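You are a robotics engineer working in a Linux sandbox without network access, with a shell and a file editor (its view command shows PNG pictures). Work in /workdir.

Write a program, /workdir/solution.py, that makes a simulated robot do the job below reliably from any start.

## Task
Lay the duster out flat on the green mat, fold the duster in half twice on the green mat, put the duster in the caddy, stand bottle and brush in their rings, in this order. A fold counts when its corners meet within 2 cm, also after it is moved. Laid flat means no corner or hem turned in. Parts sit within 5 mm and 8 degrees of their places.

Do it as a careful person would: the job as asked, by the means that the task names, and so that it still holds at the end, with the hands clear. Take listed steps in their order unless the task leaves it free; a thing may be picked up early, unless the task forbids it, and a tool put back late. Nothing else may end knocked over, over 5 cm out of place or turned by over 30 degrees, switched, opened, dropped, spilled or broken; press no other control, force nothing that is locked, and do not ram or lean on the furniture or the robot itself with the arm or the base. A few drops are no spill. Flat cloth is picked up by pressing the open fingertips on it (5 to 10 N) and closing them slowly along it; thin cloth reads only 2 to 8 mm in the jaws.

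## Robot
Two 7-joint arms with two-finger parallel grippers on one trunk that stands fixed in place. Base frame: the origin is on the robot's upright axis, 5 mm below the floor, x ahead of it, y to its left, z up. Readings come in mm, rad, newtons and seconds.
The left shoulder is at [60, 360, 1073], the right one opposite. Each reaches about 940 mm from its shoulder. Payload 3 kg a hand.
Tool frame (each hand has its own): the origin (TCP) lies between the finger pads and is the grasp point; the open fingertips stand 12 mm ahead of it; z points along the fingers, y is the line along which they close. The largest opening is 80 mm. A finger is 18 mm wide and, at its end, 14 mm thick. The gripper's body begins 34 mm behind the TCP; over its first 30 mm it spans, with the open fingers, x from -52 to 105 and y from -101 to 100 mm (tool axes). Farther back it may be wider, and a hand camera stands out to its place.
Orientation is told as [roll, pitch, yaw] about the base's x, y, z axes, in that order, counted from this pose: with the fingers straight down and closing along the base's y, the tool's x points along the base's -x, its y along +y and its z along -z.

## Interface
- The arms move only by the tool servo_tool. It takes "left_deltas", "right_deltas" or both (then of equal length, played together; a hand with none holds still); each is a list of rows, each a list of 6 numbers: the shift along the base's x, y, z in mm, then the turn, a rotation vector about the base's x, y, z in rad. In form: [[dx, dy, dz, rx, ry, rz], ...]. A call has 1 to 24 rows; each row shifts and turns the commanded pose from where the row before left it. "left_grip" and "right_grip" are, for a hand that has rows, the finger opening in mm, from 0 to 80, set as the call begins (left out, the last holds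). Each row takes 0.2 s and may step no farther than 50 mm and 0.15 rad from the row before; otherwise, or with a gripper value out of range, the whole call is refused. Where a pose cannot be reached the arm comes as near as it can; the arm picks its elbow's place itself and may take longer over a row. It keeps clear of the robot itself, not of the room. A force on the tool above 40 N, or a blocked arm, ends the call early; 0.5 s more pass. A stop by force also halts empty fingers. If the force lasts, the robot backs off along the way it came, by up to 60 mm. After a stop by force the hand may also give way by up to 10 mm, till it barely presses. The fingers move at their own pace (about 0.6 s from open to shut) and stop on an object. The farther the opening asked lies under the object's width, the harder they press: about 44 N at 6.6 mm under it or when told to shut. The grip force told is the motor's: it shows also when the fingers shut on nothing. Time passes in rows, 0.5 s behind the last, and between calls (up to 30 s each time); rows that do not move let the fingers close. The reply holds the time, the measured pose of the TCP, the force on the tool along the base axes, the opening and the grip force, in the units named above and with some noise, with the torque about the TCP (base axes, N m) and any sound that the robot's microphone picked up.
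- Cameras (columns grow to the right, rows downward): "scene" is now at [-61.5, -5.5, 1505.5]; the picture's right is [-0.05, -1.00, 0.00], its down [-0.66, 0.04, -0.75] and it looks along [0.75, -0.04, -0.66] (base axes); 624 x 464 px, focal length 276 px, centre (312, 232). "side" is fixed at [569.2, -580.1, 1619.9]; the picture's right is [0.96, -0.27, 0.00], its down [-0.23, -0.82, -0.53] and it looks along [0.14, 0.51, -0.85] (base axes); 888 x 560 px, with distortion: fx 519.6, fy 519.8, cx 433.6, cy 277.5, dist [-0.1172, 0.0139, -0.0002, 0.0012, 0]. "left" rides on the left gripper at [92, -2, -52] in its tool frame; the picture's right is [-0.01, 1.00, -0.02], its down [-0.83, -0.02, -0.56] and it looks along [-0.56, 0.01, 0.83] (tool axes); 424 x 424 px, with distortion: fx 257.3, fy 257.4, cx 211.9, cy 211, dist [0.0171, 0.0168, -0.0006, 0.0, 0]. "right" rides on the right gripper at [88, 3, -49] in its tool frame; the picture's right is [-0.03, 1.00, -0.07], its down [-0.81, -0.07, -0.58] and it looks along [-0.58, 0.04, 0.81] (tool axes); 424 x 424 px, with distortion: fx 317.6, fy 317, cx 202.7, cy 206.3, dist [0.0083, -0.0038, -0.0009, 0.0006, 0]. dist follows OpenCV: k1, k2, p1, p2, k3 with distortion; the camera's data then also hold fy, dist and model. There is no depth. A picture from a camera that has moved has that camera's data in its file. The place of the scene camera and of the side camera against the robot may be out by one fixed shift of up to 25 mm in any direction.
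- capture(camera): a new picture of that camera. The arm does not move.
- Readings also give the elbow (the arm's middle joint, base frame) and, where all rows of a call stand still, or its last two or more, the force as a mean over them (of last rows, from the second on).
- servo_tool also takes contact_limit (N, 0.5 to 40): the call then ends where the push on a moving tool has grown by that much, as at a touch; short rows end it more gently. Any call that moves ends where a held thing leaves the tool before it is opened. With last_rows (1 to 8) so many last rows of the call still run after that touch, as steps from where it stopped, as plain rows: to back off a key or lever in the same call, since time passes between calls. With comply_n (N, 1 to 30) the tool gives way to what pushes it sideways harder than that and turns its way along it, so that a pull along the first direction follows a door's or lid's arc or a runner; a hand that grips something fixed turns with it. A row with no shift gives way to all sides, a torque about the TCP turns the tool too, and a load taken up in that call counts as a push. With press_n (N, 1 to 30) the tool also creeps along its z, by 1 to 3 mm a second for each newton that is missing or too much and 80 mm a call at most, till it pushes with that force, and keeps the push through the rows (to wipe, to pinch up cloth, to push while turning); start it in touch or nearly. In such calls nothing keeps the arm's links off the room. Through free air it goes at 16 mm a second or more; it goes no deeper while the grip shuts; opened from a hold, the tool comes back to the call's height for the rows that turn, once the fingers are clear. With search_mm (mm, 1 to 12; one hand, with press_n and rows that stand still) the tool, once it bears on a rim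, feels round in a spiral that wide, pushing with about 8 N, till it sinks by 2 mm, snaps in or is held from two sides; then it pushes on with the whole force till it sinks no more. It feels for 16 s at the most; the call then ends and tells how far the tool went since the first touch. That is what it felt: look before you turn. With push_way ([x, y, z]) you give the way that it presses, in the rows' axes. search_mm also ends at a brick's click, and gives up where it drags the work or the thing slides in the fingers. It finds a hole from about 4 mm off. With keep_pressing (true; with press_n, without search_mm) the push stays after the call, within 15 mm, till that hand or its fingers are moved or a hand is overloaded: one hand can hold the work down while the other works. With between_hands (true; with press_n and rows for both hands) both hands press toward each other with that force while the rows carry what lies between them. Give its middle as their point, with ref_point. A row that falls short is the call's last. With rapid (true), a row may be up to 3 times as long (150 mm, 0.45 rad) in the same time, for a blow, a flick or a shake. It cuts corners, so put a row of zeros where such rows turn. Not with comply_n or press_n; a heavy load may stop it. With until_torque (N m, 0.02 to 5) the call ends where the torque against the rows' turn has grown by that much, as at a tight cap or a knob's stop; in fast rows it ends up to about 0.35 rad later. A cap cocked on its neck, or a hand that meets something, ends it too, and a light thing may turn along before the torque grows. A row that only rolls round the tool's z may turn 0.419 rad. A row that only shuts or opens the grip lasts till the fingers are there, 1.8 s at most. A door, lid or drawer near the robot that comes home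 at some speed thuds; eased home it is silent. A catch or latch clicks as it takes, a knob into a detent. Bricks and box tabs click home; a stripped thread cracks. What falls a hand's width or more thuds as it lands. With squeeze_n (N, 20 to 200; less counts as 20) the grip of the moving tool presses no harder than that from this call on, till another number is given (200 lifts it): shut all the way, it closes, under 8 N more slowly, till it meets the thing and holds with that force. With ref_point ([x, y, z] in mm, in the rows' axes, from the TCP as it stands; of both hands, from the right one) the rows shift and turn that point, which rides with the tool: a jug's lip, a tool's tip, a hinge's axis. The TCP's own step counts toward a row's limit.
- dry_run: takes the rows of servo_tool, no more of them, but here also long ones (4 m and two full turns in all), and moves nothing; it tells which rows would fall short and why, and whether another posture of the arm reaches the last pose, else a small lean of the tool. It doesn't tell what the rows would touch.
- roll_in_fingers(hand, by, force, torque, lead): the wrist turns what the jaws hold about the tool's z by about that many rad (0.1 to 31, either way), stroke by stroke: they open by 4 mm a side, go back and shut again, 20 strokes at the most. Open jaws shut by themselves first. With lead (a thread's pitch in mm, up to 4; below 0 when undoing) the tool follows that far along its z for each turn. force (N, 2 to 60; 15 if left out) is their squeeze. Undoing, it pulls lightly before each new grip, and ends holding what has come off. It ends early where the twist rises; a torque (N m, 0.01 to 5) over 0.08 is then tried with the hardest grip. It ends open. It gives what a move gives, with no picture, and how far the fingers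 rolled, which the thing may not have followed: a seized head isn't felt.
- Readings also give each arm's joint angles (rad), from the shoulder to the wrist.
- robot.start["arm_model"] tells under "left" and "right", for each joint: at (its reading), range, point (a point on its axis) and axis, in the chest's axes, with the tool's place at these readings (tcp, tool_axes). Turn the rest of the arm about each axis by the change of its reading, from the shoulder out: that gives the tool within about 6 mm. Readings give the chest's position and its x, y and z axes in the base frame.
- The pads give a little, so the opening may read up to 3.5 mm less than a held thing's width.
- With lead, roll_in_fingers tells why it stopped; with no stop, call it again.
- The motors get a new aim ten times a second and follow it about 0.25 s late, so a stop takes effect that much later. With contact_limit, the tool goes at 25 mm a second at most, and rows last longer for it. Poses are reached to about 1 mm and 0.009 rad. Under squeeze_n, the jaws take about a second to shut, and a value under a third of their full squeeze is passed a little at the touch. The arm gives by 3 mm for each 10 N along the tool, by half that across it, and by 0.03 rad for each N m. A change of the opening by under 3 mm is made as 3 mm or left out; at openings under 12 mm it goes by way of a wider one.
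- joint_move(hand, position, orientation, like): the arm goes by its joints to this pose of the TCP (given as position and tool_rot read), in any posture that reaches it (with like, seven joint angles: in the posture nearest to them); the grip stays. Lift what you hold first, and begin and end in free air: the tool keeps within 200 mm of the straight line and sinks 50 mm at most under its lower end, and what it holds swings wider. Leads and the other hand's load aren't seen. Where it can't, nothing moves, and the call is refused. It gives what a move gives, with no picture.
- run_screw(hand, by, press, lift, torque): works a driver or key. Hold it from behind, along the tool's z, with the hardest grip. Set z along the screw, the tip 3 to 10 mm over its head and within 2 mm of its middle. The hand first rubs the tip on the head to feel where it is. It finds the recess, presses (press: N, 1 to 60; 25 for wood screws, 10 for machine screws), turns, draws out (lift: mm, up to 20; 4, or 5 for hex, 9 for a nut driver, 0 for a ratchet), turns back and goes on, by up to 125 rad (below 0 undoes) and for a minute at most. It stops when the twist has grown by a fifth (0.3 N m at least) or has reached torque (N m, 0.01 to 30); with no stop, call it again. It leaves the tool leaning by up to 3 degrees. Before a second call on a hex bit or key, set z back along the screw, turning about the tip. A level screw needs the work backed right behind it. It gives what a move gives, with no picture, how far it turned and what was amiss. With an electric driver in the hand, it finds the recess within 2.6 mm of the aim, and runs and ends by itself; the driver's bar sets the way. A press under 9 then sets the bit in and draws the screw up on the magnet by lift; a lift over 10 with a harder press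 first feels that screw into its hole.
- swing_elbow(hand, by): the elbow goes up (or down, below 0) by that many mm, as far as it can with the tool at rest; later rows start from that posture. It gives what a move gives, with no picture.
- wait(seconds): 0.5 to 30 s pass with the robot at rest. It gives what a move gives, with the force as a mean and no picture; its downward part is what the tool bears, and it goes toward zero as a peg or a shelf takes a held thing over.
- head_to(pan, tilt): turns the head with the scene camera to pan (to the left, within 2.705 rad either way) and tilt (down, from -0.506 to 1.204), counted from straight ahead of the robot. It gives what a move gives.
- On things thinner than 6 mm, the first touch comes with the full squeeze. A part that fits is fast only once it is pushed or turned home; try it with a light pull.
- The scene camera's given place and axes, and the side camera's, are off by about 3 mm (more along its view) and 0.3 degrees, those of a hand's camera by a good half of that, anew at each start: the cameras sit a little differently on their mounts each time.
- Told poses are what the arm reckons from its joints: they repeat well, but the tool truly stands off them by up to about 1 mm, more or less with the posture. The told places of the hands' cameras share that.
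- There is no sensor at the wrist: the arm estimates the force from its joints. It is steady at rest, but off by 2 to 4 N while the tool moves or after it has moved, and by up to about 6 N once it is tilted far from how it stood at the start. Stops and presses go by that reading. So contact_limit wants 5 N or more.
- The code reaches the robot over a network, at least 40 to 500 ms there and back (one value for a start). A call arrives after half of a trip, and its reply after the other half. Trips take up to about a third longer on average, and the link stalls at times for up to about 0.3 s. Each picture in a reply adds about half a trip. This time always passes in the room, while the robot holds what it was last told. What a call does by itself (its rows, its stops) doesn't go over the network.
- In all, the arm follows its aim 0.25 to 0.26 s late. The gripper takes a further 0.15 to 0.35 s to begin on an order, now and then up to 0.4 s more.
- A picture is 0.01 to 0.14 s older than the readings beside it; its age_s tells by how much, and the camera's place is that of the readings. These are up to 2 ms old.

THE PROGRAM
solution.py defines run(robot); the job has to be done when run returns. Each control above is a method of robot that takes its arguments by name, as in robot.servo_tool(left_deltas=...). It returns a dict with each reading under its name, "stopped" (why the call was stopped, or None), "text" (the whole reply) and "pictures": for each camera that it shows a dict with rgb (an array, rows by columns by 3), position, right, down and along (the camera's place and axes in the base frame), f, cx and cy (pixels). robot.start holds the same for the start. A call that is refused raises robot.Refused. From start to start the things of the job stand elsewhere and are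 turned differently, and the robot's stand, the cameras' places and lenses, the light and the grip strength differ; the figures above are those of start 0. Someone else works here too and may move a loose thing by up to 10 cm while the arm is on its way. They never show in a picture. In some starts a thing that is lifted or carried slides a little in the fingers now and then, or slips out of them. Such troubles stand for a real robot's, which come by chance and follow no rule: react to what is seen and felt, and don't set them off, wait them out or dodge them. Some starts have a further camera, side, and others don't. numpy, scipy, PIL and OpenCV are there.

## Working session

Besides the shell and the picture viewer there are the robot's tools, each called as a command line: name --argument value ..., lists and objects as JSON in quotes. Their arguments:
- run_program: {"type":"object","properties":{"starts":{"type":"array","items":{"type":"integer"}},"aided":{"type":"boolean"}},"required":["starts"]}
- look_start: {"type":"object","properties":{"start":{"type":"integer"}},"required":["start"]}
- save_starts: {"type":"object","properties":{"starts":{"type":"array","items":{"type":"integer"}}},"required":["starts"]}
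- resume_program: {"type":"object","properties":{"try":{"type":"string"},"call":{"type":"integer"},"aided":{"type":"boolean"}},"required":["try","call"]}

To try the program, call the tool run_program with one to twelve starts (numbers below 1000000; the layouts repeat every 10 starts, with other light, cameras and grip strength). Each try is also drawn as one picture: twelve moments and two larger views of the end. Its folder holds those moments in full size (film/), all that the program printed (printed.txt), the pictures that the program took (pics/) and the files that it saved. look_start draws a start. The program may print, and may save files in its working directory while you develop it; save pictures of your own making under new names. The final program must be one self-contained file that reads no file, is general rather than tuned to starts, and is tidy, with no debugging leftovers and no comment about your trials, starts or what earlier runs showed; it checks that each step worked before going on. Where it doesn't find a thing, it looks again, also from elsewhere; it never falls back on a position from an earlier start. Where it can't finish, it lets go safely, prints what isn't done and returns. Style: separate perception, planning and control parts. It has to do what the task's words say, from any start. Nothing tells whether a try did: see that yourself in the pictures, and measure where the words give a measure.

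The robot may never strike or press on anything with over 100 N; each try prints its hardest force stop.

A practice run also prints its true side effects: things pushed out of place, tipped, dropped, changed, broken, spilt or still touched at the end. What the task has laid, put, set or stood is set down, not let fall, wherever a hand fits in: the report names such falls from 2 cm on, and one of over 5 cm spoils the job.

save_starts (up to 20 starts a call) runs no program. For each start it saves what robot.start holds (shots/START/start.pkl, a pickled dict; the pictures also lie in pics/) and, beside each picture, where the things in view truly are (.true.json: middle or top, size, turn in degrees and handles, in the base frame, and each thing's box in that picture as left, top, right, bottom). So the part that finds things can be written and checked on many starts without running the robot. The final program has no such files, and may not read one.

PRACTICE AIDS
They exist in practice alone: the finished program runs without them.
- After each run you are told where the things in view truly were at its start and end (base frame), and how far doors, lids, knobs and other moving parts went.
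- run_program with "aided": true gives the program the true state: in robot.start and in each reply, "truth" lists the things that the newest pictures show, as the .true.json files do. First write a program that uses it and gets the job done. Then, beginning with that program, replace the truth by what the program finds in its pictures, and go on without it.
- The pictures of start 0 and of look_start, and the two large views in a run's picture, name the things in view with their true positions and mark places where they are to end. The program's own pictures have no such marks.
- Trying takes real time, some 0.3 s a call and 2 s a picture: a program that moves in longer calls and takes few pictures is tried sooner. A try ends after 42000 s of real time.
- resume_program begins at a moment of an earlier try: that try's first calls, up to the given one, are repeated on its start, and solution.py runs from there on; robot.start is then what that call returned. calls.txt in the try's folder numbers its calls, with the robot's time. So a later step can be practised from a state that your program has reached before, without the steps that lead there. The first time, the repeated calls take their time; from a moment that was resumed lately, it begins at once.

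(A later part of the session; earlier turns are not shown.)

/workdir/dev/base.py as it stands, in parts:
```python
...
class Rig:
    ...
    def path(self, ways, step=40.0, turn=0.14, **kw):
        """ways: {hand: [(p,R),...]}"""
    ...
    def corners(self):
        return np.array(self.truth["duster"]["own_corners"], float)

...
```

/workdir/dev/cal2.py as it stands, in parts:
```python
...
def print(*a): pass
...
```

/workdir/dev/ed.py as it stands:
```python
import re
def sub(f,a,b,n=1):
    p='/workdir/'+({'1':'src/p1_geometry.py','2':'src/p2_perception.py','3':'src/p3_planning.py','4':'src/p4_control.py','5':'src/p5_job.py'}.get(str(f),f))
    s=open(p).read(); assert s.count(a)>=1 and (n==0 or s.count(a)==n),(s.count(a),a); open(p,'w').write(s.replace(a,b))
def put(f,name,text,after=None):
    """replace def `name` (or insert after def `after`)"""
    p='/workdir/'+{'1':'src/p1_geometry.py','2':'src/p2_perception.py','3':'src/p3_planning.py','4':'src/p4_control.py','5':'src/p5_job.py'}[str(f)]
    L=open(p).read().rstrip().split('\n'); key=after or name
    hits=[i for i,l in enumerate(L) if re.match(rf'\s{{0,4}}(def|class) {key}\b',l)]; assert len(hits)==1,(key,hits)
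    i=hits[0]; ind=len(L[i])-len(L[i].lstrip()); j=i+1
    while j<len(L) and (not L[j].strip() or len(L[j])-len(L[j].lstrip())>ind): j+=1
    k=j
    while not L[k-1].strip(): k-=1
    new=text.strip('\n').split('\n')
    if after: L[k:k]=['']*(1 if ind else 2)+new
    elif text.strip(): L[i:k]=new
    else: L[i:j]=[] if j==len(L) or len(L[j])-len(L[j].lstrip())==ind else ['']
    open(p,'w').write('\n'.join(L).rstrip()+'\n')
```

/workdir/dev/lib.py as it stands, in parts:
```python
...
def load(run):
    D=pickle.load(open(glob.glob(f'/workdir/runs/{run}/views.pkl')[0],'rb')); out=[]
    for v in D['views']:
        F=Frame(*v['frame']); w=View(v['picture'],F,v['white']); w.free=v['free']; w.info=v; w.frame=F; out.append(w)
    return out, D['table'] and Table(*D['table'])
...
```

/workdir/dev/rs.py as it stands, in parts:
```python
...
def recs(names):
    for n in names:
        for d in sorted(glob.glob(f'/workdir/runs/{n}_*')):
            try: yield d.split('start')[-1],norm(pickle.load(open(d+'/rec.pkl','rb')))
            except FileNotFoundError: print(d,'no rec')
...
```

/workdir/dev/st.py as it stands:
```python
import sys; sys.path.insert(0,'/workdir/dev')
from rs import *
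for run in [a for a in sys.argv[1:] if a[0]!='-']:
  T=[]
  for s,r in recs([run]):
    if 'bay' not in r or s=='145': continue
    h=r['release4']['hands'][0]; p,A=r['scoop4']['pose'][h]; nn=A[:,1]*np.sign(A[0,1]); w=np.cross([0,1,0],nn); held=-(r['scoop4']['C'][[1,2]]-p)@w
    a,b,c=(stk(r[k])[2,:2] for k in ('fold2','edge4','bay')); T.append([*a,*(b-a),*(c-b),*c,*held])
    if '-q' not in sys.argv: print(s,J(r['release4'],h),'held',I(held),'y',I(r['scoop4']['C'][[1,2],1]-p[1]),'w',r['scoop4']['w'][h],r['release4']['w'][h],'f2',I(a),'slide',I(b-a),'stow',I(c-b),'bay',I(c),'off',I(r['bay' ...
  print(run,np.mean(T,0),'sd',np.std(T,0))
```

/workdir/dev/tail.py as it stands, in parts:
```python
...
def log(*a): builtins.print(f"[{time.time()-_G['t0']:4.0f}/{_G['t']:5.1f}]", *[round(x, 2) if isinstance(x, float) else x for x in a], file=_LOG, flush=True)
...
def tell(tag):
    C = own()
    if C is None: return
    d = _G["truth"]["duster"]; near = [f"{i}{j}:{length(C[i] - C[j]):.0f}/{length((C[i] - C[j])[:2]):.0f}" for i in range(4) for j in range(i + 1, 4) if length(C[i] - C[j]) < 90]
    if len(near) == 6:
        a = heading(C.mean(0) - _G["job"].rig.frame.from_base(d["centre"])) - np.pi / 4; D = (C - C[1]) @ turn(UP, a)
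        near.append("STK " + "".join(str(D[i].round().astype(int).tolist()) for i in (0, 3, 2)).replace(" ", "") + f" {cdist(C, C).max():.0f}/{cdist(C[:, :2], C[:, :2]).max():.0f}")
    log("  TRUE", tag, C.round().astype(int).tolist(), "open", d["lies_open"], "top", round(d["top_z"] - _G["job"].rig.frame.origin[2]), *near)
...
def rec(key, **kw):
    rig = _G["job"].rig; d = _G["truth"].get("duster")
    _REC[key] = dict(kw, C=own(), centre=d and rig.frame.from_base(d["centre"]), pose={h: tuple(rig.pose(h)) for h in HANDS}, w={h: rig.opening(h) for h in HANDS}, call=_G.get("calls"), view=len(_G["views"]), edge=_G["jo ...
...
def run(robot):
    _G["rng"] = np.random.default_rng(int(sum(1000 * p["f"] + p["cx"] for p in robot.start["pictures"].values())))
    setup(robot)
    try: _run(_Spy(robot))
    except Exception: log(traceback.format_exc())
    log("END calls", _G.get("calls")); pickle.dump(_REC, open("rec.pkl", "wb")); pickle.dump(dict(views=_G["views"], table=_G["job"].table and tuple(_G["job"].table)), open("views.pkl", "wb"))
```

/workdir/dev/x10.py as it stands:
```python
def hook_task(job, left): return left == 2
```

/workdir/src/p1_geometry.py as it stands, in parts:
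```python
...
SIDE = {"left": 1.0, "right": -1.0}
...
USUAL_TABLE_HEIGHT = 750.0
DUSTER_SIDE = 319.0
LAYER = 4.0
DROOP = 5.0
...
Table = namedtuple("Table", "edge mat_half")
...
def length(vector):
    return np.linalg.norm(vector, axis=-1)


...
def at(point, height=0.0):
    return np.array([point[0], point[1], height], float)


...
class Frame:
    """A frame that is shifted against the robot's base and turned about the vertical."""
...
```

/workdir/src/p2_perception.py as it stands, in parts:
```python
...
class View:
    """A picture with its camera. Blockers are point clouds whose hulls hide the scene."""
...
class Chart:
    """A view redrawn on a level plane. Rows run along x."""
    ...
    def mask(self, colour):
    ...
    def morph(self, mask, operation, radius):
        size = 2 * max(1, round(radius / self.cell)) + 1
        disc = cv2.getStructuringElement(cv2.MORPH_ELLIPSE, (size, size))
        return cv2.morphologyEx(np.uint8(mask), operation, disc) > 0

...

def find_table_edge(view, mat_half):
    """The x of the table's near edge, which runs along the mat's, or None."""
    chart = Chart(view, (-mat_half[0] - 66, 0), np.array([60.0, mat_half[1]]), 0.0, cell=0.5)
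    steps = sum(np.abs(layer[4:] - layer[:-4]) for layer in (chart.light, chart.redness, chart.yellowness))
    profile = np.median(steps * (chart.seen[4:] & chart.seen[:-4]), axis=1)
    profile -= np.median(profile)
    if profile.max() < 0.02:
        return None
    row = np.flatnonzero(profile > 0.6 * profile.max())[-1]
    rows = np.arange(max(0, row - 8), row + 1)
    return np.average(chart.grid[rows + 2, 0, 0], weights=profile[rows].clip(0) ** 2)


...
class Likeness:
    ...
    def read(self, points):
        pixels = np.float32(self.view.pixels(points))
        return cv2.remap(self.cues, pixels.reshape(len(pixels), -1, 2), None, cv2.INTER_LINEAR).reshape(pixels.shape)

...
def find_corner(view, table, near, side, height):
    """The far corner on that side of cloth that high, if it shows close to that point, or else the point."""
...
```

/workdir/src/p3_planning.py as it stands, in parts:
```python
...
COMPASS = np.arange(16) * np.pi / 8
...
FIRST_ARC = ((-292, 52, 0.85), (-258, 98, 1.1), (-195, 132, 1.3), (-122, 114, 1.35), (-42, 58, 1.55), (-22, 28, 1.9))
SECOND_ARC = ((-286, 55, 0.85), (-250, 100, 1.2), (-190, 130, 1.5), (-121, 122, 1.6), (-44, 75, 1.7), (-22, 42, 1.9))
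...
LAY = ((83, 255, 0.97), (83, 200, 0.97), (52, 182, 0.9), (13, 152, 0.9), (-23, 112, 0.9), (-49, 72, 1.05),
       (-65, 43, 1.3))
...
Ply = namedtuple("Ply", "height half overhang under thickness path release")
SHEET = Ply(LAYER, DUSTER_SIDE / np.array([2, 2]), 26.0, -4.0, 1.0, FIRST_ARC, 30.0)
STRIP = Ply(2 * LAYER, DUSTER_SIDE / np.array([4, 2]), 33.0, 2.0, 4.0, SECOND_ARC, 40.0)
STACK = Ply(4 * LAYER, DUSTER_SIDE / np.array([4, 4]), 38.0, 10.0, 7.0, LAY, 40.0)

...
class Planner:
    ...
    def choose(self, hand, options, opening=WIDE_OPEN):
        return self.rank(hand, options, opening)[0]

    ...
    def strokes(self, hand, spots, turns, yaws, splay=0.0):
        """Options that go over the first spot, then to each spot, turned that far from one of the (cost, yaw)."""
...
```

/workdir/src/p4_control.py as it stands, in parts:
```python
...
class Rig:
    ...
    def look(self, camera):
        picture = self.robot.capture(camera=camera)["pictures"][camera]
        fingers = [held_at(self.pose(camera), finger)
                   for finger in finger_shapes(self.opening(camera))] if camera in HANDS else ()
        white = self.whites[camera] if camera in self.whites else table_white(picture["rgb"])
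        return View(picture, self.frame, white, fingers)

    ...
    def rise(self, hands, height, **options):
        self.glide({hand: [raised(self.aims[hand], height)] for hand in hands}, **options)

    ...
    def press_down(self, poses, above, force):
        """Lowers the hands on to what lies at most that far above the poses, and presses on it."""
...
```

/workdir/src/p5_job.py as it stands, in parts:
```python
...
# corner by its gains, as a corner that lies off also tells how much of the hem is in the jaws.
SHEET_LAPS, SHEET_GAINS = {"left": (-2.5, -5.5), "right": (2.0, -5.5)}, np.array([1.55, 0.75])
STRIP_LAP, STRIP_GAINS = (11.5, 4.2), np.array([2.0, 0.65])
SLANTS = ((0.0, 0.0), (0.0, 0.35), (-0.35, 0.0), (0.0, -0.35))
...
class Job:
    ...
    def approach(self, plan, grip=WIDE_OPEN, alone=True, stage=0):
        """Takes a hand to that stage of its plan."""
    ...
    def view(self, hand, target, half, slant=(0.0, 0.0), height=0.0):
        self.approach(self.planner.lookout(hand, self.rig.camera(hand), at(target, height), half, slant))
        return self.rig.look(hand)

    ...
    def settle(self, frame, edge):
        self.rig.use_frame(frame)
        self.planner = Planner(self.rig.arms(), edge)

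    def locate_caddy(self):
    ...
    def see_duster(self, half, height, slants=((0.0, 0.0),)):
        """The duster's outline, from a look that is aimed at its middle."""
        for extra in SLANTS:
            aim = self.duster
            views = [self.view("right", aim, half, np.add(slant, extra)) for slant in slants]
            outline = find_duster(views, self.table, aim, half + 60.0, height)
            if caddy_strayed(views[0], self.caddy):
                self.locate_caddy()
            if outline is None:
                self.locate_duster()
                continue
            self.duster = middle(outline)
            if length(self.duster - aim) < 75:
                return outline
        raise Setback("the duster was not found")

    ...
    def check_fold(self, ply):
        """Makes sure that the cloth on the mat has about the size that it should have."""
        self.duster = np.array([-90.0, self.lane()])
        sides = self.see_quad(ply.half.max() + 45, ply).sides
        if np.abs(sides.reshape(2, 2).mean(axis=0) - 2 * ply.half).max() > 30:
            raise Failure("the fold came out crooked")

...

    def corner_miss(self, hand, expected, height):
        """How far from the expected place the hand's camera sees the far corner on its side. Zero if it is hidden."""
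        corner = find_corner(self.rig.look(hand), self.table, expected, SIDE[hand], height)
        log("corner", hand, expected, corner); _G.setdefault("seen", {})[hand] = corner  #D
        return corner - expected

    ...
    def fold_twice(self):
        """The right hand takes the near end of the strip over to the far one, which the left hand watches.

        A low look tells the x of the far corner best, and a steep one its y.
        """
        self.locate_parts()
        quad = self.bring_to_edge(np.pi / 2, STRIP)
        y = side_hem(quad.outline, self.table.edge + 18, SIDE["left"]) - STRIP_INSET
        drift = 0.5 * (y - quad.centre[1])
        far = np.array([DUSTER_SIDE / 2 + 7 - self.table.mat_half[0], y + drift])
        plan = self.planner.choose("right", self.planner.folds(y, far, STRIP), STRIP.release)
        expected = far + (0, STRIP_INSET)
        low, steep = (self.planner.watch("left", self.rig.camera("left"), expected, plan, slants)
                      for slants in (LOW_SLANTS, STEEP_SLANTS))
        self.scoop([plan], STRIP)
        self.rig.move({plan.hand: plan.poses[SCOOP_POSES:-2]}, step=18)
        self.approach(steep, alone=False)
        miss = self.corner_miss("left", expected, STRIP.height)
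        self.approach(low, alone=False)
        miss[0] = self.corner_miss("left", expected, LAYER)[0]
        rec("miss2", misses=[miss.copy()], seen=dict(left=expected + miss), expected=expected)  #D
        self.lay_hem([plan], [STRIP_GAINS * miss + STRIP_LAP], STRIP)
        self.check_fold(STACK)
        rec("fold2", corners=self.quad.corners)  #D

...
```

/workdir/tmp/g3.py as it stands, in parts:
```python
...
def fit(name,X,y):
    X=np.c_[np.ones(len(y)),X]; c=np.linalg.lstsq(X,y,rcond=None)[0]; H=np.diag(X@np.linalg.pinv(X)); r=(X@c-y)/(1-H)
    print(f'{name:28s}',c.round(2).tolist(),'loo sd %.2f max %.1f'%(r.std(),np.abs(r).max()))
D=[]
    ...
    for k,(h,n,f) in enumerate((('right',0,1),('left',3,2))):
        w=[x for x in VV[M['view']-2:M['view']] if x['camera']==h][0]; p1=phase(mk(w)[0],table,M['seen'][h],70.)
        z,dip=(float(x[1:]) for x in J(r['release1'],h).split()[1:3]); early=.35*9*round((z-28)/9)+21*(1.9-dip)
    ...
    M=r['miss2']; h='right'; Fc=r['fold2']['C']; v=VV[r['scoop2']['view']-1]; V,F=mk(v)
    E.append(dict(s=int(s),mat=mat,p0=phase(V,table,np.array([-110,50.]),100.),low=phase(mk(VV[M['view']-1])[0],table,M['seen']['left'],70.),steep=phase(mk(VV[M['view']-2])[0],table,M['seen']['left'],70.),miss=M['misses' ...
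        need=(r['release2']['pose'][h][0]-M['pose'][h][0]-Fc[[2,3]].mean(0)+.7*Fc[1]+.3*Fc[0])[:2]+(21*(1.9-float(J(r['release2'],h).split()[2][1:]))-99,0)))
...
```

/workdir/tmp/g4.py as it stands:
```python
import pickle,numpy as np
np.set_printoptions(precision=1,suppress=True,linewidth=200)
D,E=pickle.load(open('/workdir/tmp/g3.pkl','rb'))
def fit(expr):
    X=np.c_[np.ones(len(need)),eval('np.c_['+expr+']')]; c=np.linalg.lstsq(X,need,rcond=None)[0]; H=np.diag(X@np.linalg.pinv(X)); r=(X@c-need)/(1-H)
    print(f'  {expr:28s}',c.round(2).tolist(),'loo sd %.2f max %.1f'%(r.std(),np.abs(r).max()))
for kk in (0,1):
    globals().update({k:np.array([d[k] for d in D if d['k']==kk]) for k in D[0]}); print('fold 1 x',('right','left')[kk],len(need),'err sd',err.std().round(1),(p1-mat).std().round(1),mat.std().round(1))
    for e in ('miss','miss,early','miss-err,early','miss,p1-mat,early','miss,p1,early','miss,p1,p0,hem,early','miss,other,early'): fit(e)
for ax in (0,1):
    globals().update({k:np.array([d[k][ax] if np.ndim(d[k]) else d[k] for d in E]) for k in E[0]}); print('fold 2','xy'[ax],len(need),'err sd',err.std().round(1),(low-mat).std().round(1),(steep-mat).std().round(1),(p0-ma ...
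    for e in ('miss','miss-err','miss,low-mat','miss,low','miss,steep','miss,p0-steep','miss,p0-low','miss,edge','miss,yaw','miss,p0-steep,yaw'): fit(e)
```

```bash
cd /workdir && cat > dev/mk12.py <<'E'
import sys,pickle,subprocess,numpy as np
d='/workdir/runs/'+sys.argv[1]; W=pickle.load(open(d+'/views.pkl','rb')); R=pickle.load(open(d+'/rec.pkl','rb')); v=W['views'][-1]
wh={x['camera']:x['white'].tolist() for x in W['views'] if x['camera']!='scene'}
open('/workdir/tmp/st.py','w').write(f'''
def restore(robot):
    job = Job(robot); job.settle(Frame({np.array(v['frame'][0]).tolist()}, {float(v['frame'][1])}), {float(W['table'][0])}); job.table = Table({float(W['table'][0])}, np.array({W['table'][1].tolist()}))
    job.rig.whites = {{k: np.array(x) for k, x in {wh}.items()}}
    return job
''')
print({k:r.get('call') for k,r in R.items()})
subprocess.run(['python','/workdir/dev/build.py','dev/x1.py','tmp/st.py',*sys.argv[2:]],cwd='/workdir')
E
cat > dev/x12.py <<'E'
def _run(robot):
    job = restore(robot); rig = job.rig; job.locate_caddy(); job.check_fold(STRIP); tell("before")
    for inset, force in (((-35, 35), 7), ((-20, 20), 7), ((-10, 10), 7), ((-35, 8), 7)):
        spot = job.quad.corners[1] + inset
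        plan = job.planner.choose("right", job.planner.strokes("right", [spot], [0], [(0, y) for y in COMPASS]), 0.0)
        job.approach(plan, grip=0)
        rig.press_down({plan.hand: plan.poses[1]}, 30, force)
        rig.look(plan.hand); tell(f"pressed {inset} {force}")
        rig.rise([plan.hand], 80, step=10)
        rig.look(plan.hand); tell(f"after {inset} {force}")
E
python dev/mk12.py 062_start190 dev/x12.py; sed -n 300,323p src/p3_planning.py; sed -n 377,382p src/p3_planning.py
```

```text
1972 lines
{'last': None, 'flat': 80, 'scoop1': 97, 'miss1': 101, 'release1': 102, 'fold1': 107, 'edge2': 121, 'scoop2': 125, 'miss2': 130, 'release2': 131, 'fold2': 136, 'edge4': 155, 'scoop4': 166, 'release4': 171, 'bay': 193, 'unpatted': 175}
        outward = heading(arm.shoulder - other.shoulder) - SIDE[hand] * 1.45
        return self.choose(hand, [(0, [Pose(arm.shoulder + at(340 * towards(outward), 20), upright(outward))])])

    def touching(self, hand, point, yaw, splay):
        """The pose whose shut fingertips rest on the cloth at that spot, the wrist leaning to the left by splay."""
        axes = self.arms[hand].leaned(at(point, LAYER + FINGERTIP), turn(AHEAD, -splay) @ upright(yaw))
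        return Pose(at(point, LAYER + np.abs(axes[2, :2]) @ (9, 14)) - FINGERTIP * axes[:, 2], axes)

    def strokes(self, hand, spots, turns, yaws, splay=0.0):
        """Options that go over the first spot, then to each spot, turned that far from one of the (cost, yaw)."""
        options = []
        for cost, yaw in yaws:
            poses = [self.touching(hand, spot, yaw + angle, splay) for spot, angle in zip(spots, turns)]
            twist = abs(wrap(yaw + np.mean(turns) - self.arms[hand].bearing(spots[0])))
            lean = max(1 + pose.axes[2, 2] for pose in poses)
            options.append((cost + 0.05 * twist + lean, [raised(poses[0], 80)] + poses))
        return options

    def stroke_pair(self, spots, turns):
        """Both hands stroke along their spots with shut fingers, the wrists leaning apart."""
        yaws = [(0.0, yaw) for yaw in COMPASS]
        return self.choose_pair({hand: self.strokes(hand, spots[hand], turns, yaws, SIDE[hand] * SPLAY)
                                 for hand in HANDS}, 0.0)

    def shift_pack(self, start, goal):
        """One wide open hand presses on the middle of the folded cloth and takes it to the goal."""
        centres, turns = between(start, goal)
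        yaws = [(0.0, start.yaw), (0.0, start.yaw + np.pi)]
        return best_plan(lambda hand: self.choose(hand, self.strokes(hand, centres, turns, yaws)), HANDS[::-1], 0.9)
```

resume_program --try "062_start190" --call 107 --aided true

```text
start 190: the program ran to its end; ended at 311 s after 39 calls; force stops 0; side effects: none; picture: runs/067_start190/film.png
truly, at the start (base frame, mm): duster middle [757.0, -393.0, 763.0], its own corners [[747.0, -414.0, 747.0], [868.0, -434.0, 748.0], [732.0, -291.0, 749.0], [609.0, -460.0, 749.0]], 36% lying open; green mat top [772.0, -140.0, 745.0], turned -85.0 degrees; caddy top [666.0, 158.0, 749.0], turned -84.0 degrees; caddy middle [706.0, 162.0, 765.0], turned -84.0 degrees; shelf cleaner bottle middle [794.0, 369.0, 816.0], turned -98.0 degrees; round shelf brush middle [667.0, 312.0, 793.0], turned -75.0 degrees
truly, at the end (base frame, mm): duster middle [688.0, -184.0, 754.0], its own corners [[769.0, -337.0, 773.0], [771.0, -323.0, 748.0], [745.0, -15.0, 752.0], [751.0, -28.0, 765.0]], 50% lying open; green mat top [772.0, -140.0, 745.0], turned -85.0 degrees; caddy top [666.0, 158.0, 749.0], turned -84.0 degrees; caddy middle [706.0, 162.0, 765.0], turned -84.0 degrees; shelf cleaner bottle middle [794.0, 369.0, 816.0], turned -98.0 degrees; round shelf brush middle [667.0, 312.0, 793.0], turned -75.0 degrees
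truly, parts that move: ceiling light switch turns from -7 (shut) to 7 (open) degrees: 7 at the start, 7 to 7 on the way, 7 at the end
```

```bash
cd /workdir && grep -v "caddy" runs/067_start190/log.txt | cut -c1-220
```

```text
[ 324/267.6]   TRUE v1 [[-19, -195, 28], [-16, -181, 3], [-17, 127, 8], [-11, 115, 20]] open 0.5 top 33 01:29/14 23:18/14
[ 324/267.6] quad [-89.1 -34.9] -0.0 [160. 329. 155. 328.] [3. 2. 3. 3.] 8 0.51
[ 324/267.6]   TRUE before [[-19, -195, 28], [-16, -181, 3], [-17, 127, 8], [-11, 115, 20]] open 0.5 top 33 01:29/14 23:18/14
[ 331/277.9] pressed 30 [-4.1]
[ 332/277.9]   TRUE pressed (-35, 35) 7 [[-19, -195, 28], [-16, -181, 3], [-17, 127, 8], [-11, 115, 20]] open 0.5 top 33 01:29/14 23:18/14
[ 334/280.8]   TRUE after (-35, 35) 7 [[-19, -195, 28], [-16, -181, 3], [-17, 127, 8], [-11, 115, 20]] open 0.5 top 33 01:29/14 23:18/14
[ 341/287.9] pressed 30 [-4.2]
[ 341/287.9]   TRUE pressed (-20, 20) 7 [[-19, -195, 28], [-16, -181, 3], [-17, 127, 8], [-11, 115, 20]] open 0.5 top 33 01:29/14 23:18/14
[ 346/290.7]   TRUE after (-20, 20) 7 [[-19, -195, 28], [-16, -181, 3], [-17, 127, 8], [-11, 115, 20]] open 0.5 top 33 01:29/14 23:18/14
[ 355/297.9] pressed 30 [-1.4]
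[ 356/297.9]   TRUE pressed (-10, 10) 7 [[-19, -195, 28], [-16, -181, 3], [-16, 128, 1], [-10, 115, 19]] open 0.5 top 32 01:29/14 23:23/15
[ 361/300.6]   TRUE after (-10, 10) 7 [[-19, -195, 28], [-16, -181, 3], [-16, 127, 7], [-11, 115, 20]] open 0.5 top 33 01:29/14 23:19/13
[ 370/307.7] pressed 30 [-0.6]
[ 371/307.7]   TRUE pressed (-35, 8) 7 [[-19, -195, 28], [-16, -181, 3], [-16, 128, 3], [-11, 115, 18]] open 0.5 top 32 01:29/14 23:21/14
[ 375/310.5]   TRUE after (-35, 8) 7 [[-19, -195, 28], [-16, -181, 3], [-16, 128, 7], [-11, 115, 20]] open 0.5 top 33 01:29/14 23:19/14
[ 375/310.5] END calls 39
```

```bash
cd /workdir && sed -i 's/corners\[1\]/corners[2]/' dev/x12.py && python dev/mk12.py 062_start190 dev/x12.py >/dev/null
```

```text
(no output)
```

resume_program --try "062_start190" --call 107 --aided true

```text
start 190: the program ran to its end; ended at 313 s after 39 calls; force stops 0; side effects: none; picture: runs/068_start190/film.png
truly, at the start (base frame, mm): duster middle [757.0, -393.0, 763.0], its own corners [[747.0, -414.0, 747.0], [868.0, -434.0, 748.0], [732.0, -291.0, 749.0], [609.0, -460.0, 749.0]], 36% lying open; green mat top [772.0, -140.0, 745.0], turned -85.0 degrees; caddy top [666.0, 158.0, 749.0], turned -84.0 degrees; caddy middle [706.0, 162.0, 765.0], turned -84.0 degrees; shelf cleaner bottle middle [794.0, 369.0, 816.0], turned -98.0 degrees; round shelf brush middle [667.0, 312.0, 793.0], turned -75.0 degrees
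truly, at the end (base frame, mm): duster middle [688.0, -184.0, 754.0], its own corners [[771.0, -338.0, 770.0], [772.0, -323.0, 748.0], [744.0, -16.0, 753.0], [751.0, -28.0, 765.0]], 50% lying open; green mat top [772.0, -140.0, 745.0], turned -85.0 degrees; caddy top [666.0, 158.0, 749.0], turned -84.0 degrees; caddy middle [706.0, 162.0, 765.0], turned -84.0 degrees; shelf cleaner bottle middle [794.0, 369.0, 816.0], turned -98.0 degrees; round shelf brush middle [667.0, 312.0, 793.0], turned -75.0 degrees
```

```bash
cd /workdir && grep -v "caddy" runs/068_start190/log.txt | cut -c1-220
```

```text
[  16/270.4]   TRUE v1 [[-19, -195, 28], [-16, -181, 3], [-17, 127, 8], [-11, 115, 20]] open 0.5 top 33 01:29/14 23:18/14
[  16/270.4] quad [-88.9 -35.3] -0.0 [161. 330. 155. 329.] [4. 3. 3. 3.] 8 0.51
[  16/270.4]   TRUE before [[-19, -195, 28], [-16, -181, 3], [-17, 127, 8], [-11, 115, 20]] open 0.5 top 33 01:29/14 23:18/14
[  29/279.9] pressed 30 [3.0]
[  30/279.9]   TRUE pressed (-35, 35) 7 [[-17, -196, 14], [-15, -181, 3], [-17, 127, 8], [-11, 115, 20]] open 0.5 top 33 01:19/15 23:18/14
[  36/282.6]   TRUE after (-35, 35) 7 [[-18, -195, 26], [-15, -181, 3], [-17, 127, 8], [-11, 115, 20]] open 0.5 top 33 01:27/14 23:18/14
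[  48/290.1] pressed 30 [2.6]
[  49/290.1]   TRUE pressed (-20, 20) 7 [[-15, -198, 3], [-14, -181, 1], [-17, 127, 8], [-11, 115, 20]] open 0.5 top 33 01:17/17 23:18/14
[  55/292.8]   TRUE after (-20, 20) 7 [[-18, -196, 25], [-15, -181, 3], [-17, 127, 8], [-11, 115, 20]] open 0.5 top 33 01:27/15 23:18/14
[  67/300.3] pressed 30 [2.0]
[  69/300.3]   TRUE pressed (-10, 10) 7 [[-15, -198, 2], [-14, -181, 1], [-17, 127, 8], [-11, 115, 20]] open 0.5 top 33 01:17/17 23:18/14
[  74/303.0]   TRUE after (-10, 10) 7 [[-18, -196, 25], [-15, -181, 3], [-17, 127, 8], [-11, 115, 20]] open 0.5 top 33 01:27/15 23:18/14
[  85/310.4] pressed 30 [1.8]
[  86/310.4]   TRUE pressed (-35, 8) 7 [[-16, -199, 7], [-15, -181, 3], [-17, 127, 8], [-11, 115, 20]] open 0.5 top 33 01:18/18 23:18/14
[  91/313.1]   TRUE after (-35, 8) 7 [[-17, -196, 25], [-15, -181, 3], [-17, 127, 8], [-11, 115, 20]] open 0.5 top 33 01:27/15 23:18/14
[  91/313.1] END calls 39
```

```bash
cd /workdir && cp -r src tmp/src_063 && python - <<'E'
exec(open('/workdir/dev/ed.py').read())
sub(1,"DUSTER_SIDE = 319.0\n","GRID_PITCH = 20.0\nDUSTER_SIDE = 319.0\n")
put(2,'register','''
def register(view, table, near, half):
    """Corrects the view by where it draws the mat's grid around that point, if that shows.

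    Along y only the differences between views matter. Along x the mat's known place is no surer than the view.
    """
    chart = Chart(view, near, half, 0.0)
    bare = chart.morph(chart.morph(chart.mask("green"), cv2.MORPH_CLOSE, 3), cv2.MORPH_ERODE, 8)
    bare &= (np.abs(chart.grid) < table.mat_half - 12).all(axis=2)
    lines = (chart.light - cv2.GaussianBlur(chart.light, (0, 0), 3))[bare]
    waves = lines @ np.exp(2j * np.pi * (chart.grid[bare] - table.mat_half.round(-1)) / GRID_PITCH)
    offset = np.angle(waves) * GRID_PITCH / (2 * np.pi)
    view.grid = bare.sum(), np.abs(waves) / (1e-9 + length(lines)), offset  #D
    view.eye = view.eye - at(offset * (0.5, 1.0) * (np.abs(waves) > 8 * length(lines)))
    return view
''',after='find_table_edge')
E
cat > tmp/g7.py <<'E'
import sys; sys.path[:0]=['/workdir/dev','/workdir/tmp']
exec(open('/workdir/dev/lib.py').read())
from rs import *
def mk(v):
    F=Frame(*v['frame']); V=View(v['picture'],F,v['white']); V.free=v['free']; return V
import collections; G=collections.defaultdict(list)
for run in ['057','062']:
  for s,r in recs([run]):
    if 'fold2' not in r: continue
    W=pickle.load(open(f'/workdir/runs/{run}_start{s}/views.pkl','rb')); table=Table(*W['table']); VV=W['views']; M=r['miss1']; N=r['miss2']
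    L=[('haul',r['scoop1']['view']-1,(-135,-35),280.),('edge2',r['scoop2']['view']-1,(-80,-35),275.),('edge4',r['edge4']['view']-1,(-135,-35),228.),('steep',N['view']-2,N['expected'],70.),('flat',r['flat']['view']-1,(0,-35),310.),('heap',8,(0,-250),230.)]
    L+=[(VV[k]['camera'],k,M['seen'][VV[k]['camera']],70.) for k in (M['view']-2,M['view']-1)]
    for n,k,near,half in L:
        t=time.time(); g=register(mk(VV[k]),table,np.array(near,float),half).grid; G[n].append([g[0],*g[1],*g[2],10*(time.time()-t)])
for n,v in G.items(): print(n,'min',np.min(v,0),'mean',np.mean(v,0),'max',np.max(v,0))
E
python tmp/g7.py
```

```text
haul min [17601.     18.2    20.5    -6.5    -4.7     0.4] mean [22322.1    24.6    25.6    -2.4    -0.4     0.5] max [29679.     34.8    33.4     1.9     5.8     0.7]
edge2 min [63378.     36.4    35.5    -6.     -4.3     0.4] mean [72836.3    43.9    42.6    -2.      0.4     0.4] max [84603.     59.6    59.9     1.5     4.3     0.5]
edge4 min [45775.     24.6    26.5    -5.8    -5.      0.2] mean [52853.3    31.3    31.6    -1.8    -0.2     0.3] max [60915.     43.2    43.8     1.8     4.1     0.4]
steep min [12403.     15.7    16.4    -4.8    -5.2     0. ] mean [13662.9    19.5    20.      0.2    -1.7     0. ] max [14654.     23.8    23.1     4.2     2.2     0.1]
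flat min [15578.     19.9    14.3    -5.8    -4.3     0.5] mean [20643.2    26.3    21.8    -1.7     1.      0.5] max [24400.     37.6    29.      2.9     6.3     0.6]
heap min [8115.     9.4   10.9   -5.5   -3.7    0.2] mean [20960.5    18.1    18.8    -1.4     1.3     0.3] max [41196.     31.3    31.2     2.6     5.9     0.3]
right min [1359.     3.     4.6   -5.8   -7.     0. ] mean [4007.4    6.7    8.8   -0.5   -0.5    0. ] max [6197.    10.2   14.4    4.6    2.8    0.1]
left min [3001.     6.1    6.8   -5.7   -0.6    0. ] mean [7852.4   10.6   10.7   -1.6    1.9    0. ] max [13089.     14.8    14.6     5.1     5.7     0.1]
```

```bash
cd /workdir && sed -i "s/M\['seen'\]\[h\],70\./M['seen'][h],100./; s/M\['seen'\]\['left'\],70\./M['seen']['left'],100./g" tmp/g3.py && python tmp/g3.py && sed -i "s/\]\],70\.)/]],100.)/" tmp/g2.py && echo "fit('reg',miss+p0-p1,need); print((miss+p0-p1).mean(),miss.mean())" >> tmp/g2.py && python tmp/g2.py | tail -6; cat >> tmp/g4.py <<'E'
print('--'); fit('miss+p0-steep'); print(miss.mean(),(miss+p0-steep).mean())
for kk in (0,1):
    globals().update({k:np.array([d[k] for d in D if d['k']==kk]) for k in D[0]}); fit('miss-.5*p1'); print(miss.mean(),p1.mean(),p0.mean())
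E
python tmp/g4.py | sed -n '/^--/,$p'
```

```text
miss,dphase                  [1.76, 0.96, 0.91] loo sd 1.82 max 4.2
miss,p0,p1                   [1.68, 0.96, 0.98, -0.76] loo sd 1.84 max 4.3
miss,pre                     [0.95, 1.04, -1.02] loo sd 1.63 max 3.7
all                          [2.11, 0.97, 1.03, 0.44, -0.78] loo sd 1.84 max 4.2
reg                          [1.83, 0.95] loo sd 1.79 max 4.2
1.4863003714866216 2.876656652778644
--
  miss+p0-steep                [-1.02, 0.72] loo sd 2.76 max 8.4
-4.0 -2.1755678725616963
  miss-.5*p1                   [-1.2, 1.46] loo sd 4.46 max 8.5
0.3974476475990413 -0.4598688596738692 -2.118989319058285
  miss-.5*p1                   [-3.92, 1.28] loo sd 2.46 max 5.4
-1.0018914332537823 -1.8126637055352486 -2.118989319058285
```

```bash
cd /workdir && sed -n 200,256p src/p3_planning.py; sed -n 268,292p src/p3_planning.py
```

```text
class Planner:
    """Lays out the hands' paths within the arms' reach and clear of the table and the things on it."""

    def __init__(self, arms, edge):
        self.arms, self.edge, self.things = arms, edge, {}
        self.table = Box(np.array([edge + 2000, 0]), 0.0, 2000.0, 0.0, 0.0)

    def note_caddy(self, caddy):
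        """The caddy is three walls, a block that holds the rings, and the room for the duster."""
        far, side = CADDY_HALF - 3
        pieces = (((-far, 0), (0, side)), ((0, side), (far, 0)), ((0, -side), (far, 0)), ((far - 39, 0), (39, side)))
        self.things["caddy"] = [Box(caddy.centre + spin(offset, caddy.yaw), caddy.yaw, half, 5.0, CADDY_RIM)
                                for offset, half in pieces] + [Box(caddy.bay, caddy.yaw, 75.0, 5.0, STACK.height)]

    def note_part(self, part, centre):
        height, radius = np.max(part.profile, axis=0)
        self.things[part.name] = [Box(centre, 0.0, 0.0, radius, height - 24),
                                  Box(centre, 0.0, 0.0, girth(part, part.head) / 2, height + CADDY_FLOOR)]

    def clearance(self, pose, opening):
        palm = held_at(pose, PALM)
        hand = np.vstack([palm] + [held_at(pose, finger) for finger in finger_shapes(opening)])
        return min([gap(palm, self.table)] + [gap(hand, box) for thing in self.things.values() for box in thing])

    def rank(self, hand, options, opening):
        """Plans for those of the (cost, poses) options that are in reach and clear, the best first."""
        margins, postures = self.arms[hand].trace([poses for _, poses in options]) if options else ([], [])
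        plans = []
        for (cost, poses), margin, angles in zip(options, margins, postures):
            room = min(self.clearance(pose, opening) for pose in poses) if margin > 0.02 else 0
            if room > 1:
                plans.append(Plan(hand, poses, angles, 2 * min(margin, 0.35) + min(room, 15) / 20 - cost))
        if not plans:
            raise Setback(f"the {hand} hand has no clear way")
        return sorted(plans, key=lambda plan: -plan.score)

    def choose(self, hand, options, opening=WIDE_OPEN):
        return self.rank(hand, options, opening)[0]

    def choose_pair(self, options, opening):
        """The best plans for both hands at once that keep the palms and the forearms apart."""
        ranked = [[(plan, [held_at(pose, PALM) for pose in plan.poses], self.arms[hand].limbs(plan.postures))
                   for plan in self.rank(hand, options[hand], opening)[:16]] for hand in HANDS]
        pairs = []
        for (left, left_palms, left_limbs), (right, right_palms, right_limbs) in product(*ranked):
            room = min(min(map(distance, left_palms, right_palms)) - 50,
                       min(map(distance, left_limbs, right_limbs)) - 190,
                       min(map(distance, left_limbs, right_palms)) - 130,
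                       min(map(distance, left_palms, right_limbs)) - 130)
            if room > 0:
                score = 0.7 * min(left.score, right.score) + 0.3 * max(left.score, right.score)
                pairs.append(Pair([right, left], score - max(0, 40 - room) / 100))
        if not pairs:
            raise Setback("the hands would be in each other's way")
        return max(pairs, key=lambda pair: pair.score)

    def transit(self, hand, angles, goal, posture):
    def lookout(self, hand, camera, target, half, slant=(0.0, 0.0)):
        """A pose whose camera takes in half around the target, beside the fingers.

        The slant is the wanted sideways shift of the camera for each mm of its height.
        """
        mount, focal = camera
        bearing = self.arms[hand].bearing(target)
        aim = mount.axes @ unit([0, -35, focal])
        options = []
        for back in np.arange(0.0, 1.0, 0.12):
            away = unit(at(np.asarray(slant) - back * towards(bearing), 1.0))
            for swing in (0.0, -0.4, 0.4, -0.8, 0.8, -1.4, 1.4, -2.0, 2.0):
                axes = upright(bearing + swing)
                axes = turn(np.cross(away, axes @ aim), np.arccos(min(1.0, -away @ axes @ aim))) @ axes
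                eye = target + away * half * focal / 175
                options.append((back + 0.05 * abs(swing), [Pose(eye - axes @ mount.point, axes)]))
        return self.choose(hand, options)

    def watch(self, hand, camera, target, busy, slants):
        """A lookout from the hand's own side, at one of the slants, that keeps clear of the other hand's plan."""
        aware = self.with_things(hands=[Box(pose.point[:2], 0.0, 110.0, 25.0, 450.0) for pose in busy.poses])
        return best_plan(lambda slant: aware.lookout(hand, camera, at(target), 200, (0.0, SIDE[hand] * slant)),
                         slants, 1.0)

    def with_things(self, **changes):
```

```bash
cd /workdir && python - <<'E'
exec(open('/workdir/dev/ed.py').read())
put(2,'register','''
def register(view, table, near, half):
    """Corrects the view's eye by where it draws the mat's grid around that point, if the grid shows clearly.

    Along y only the differences between views matter. Along x the mat's known place is no surer than the view.
    """
    chart = Chart(view, near, half, 0.0)
    bare = chart.morph(chart.morph(chart.mask("green"), cv2.MORPH_CLOSE, 3), cv2.MORPH_ERODE, 8)
    bare &= (np.abs(chart.grid) < table.mat_half - 12).all(axis=2)
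    lines = (chart.light - cv2.GaussianBlur(chart.light, (0, 0), 3))[bare]
    waves = lines @ np.exp(2j * np.pi * (chart.grid[bare] - table.mat_half.round(-1)) / GRID_PITCH)
    offset = np.angle(waves) * GRID_PITCH / (2 * np.pi)
    clear = (np.abs(waves) > 4 * length(lines)) & (np.abs(offset) < 0.4 * GRID_PITCH)
    view.grid = bare.sum(), np.abs(waves) / (1e-9 + length(lines)), offset; clear.all() or log("no grid", *view.grid)  #D
    view.eye = view.eye - at(clear * offset * (0.5, 1.0))
    return view
''')
sub(3,"26.0, -4.0, 1.0, FIRST_ARC, 30.0)","25.0, -4.0, 1.0, FIRST_ARC, 30.0)")
sub(3,"33.0, 2.0, 4.0, SECOND_ARC, 40.0)","32.0, 2.0, 4.0, SECOND_ARC, 66.0)")
sub(3,"38.0, 10.0, 7.0, LAY, 40.0)","37.0, 10.0, 7.0, LAY, 40.0)")
sub(5,'{"left": (-2.5, -5.5), "right": (2.0, -5.5)}, np.array([1.55, 0.75])','{"left": (-3.2, -5.4), "right": (2.1, -5.4)}, np.array([1.4, 0.95])')
sub(5,'(11.5, 4.2), np.array([2.0, 0.65])','(11.0, 3.2), np.array([2.0, 0.72])')
sub(5,'''            views = [self.view("right", aim, half, np.add(slant, extra)) for slant in slants]
''','''            views = [register(self.view("right", aim, half, np.add(slant, extra)), self.table, aim, half + 60.0)
                     for slant in slants]
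''')
put(5,'corner_miss','''
    def corner_miss(self, hand, expected, height, by_grid=True):
        """How far from the expected place the hand's camera sees the far corner on its side. Zero if it is hidden."""
        view = self.rig.look(hand)
        if by_grid:
            register(view, self.table, expected, 100.0)
        corner = find_corner(view, self.table, expected, SIDE[hand], height)
        log("corner", hand, expected, corner); _G.setdefault("seen", {})[hand] = corner  #D
        return corner - expected
''')
sub(5,'self.corner_miss("left", expected, LAYER)[0]','self.corner_miss("left", expected, LAYER, by_grid=False)[0]')
E
sed -n 73,76p src/p1_geometry.py; python dev/build.py dev/x1.py dev/x10.py
```

```text
def length(vector):
    return np.linalg.norm(vector, axis=-1)

1980 lines
```

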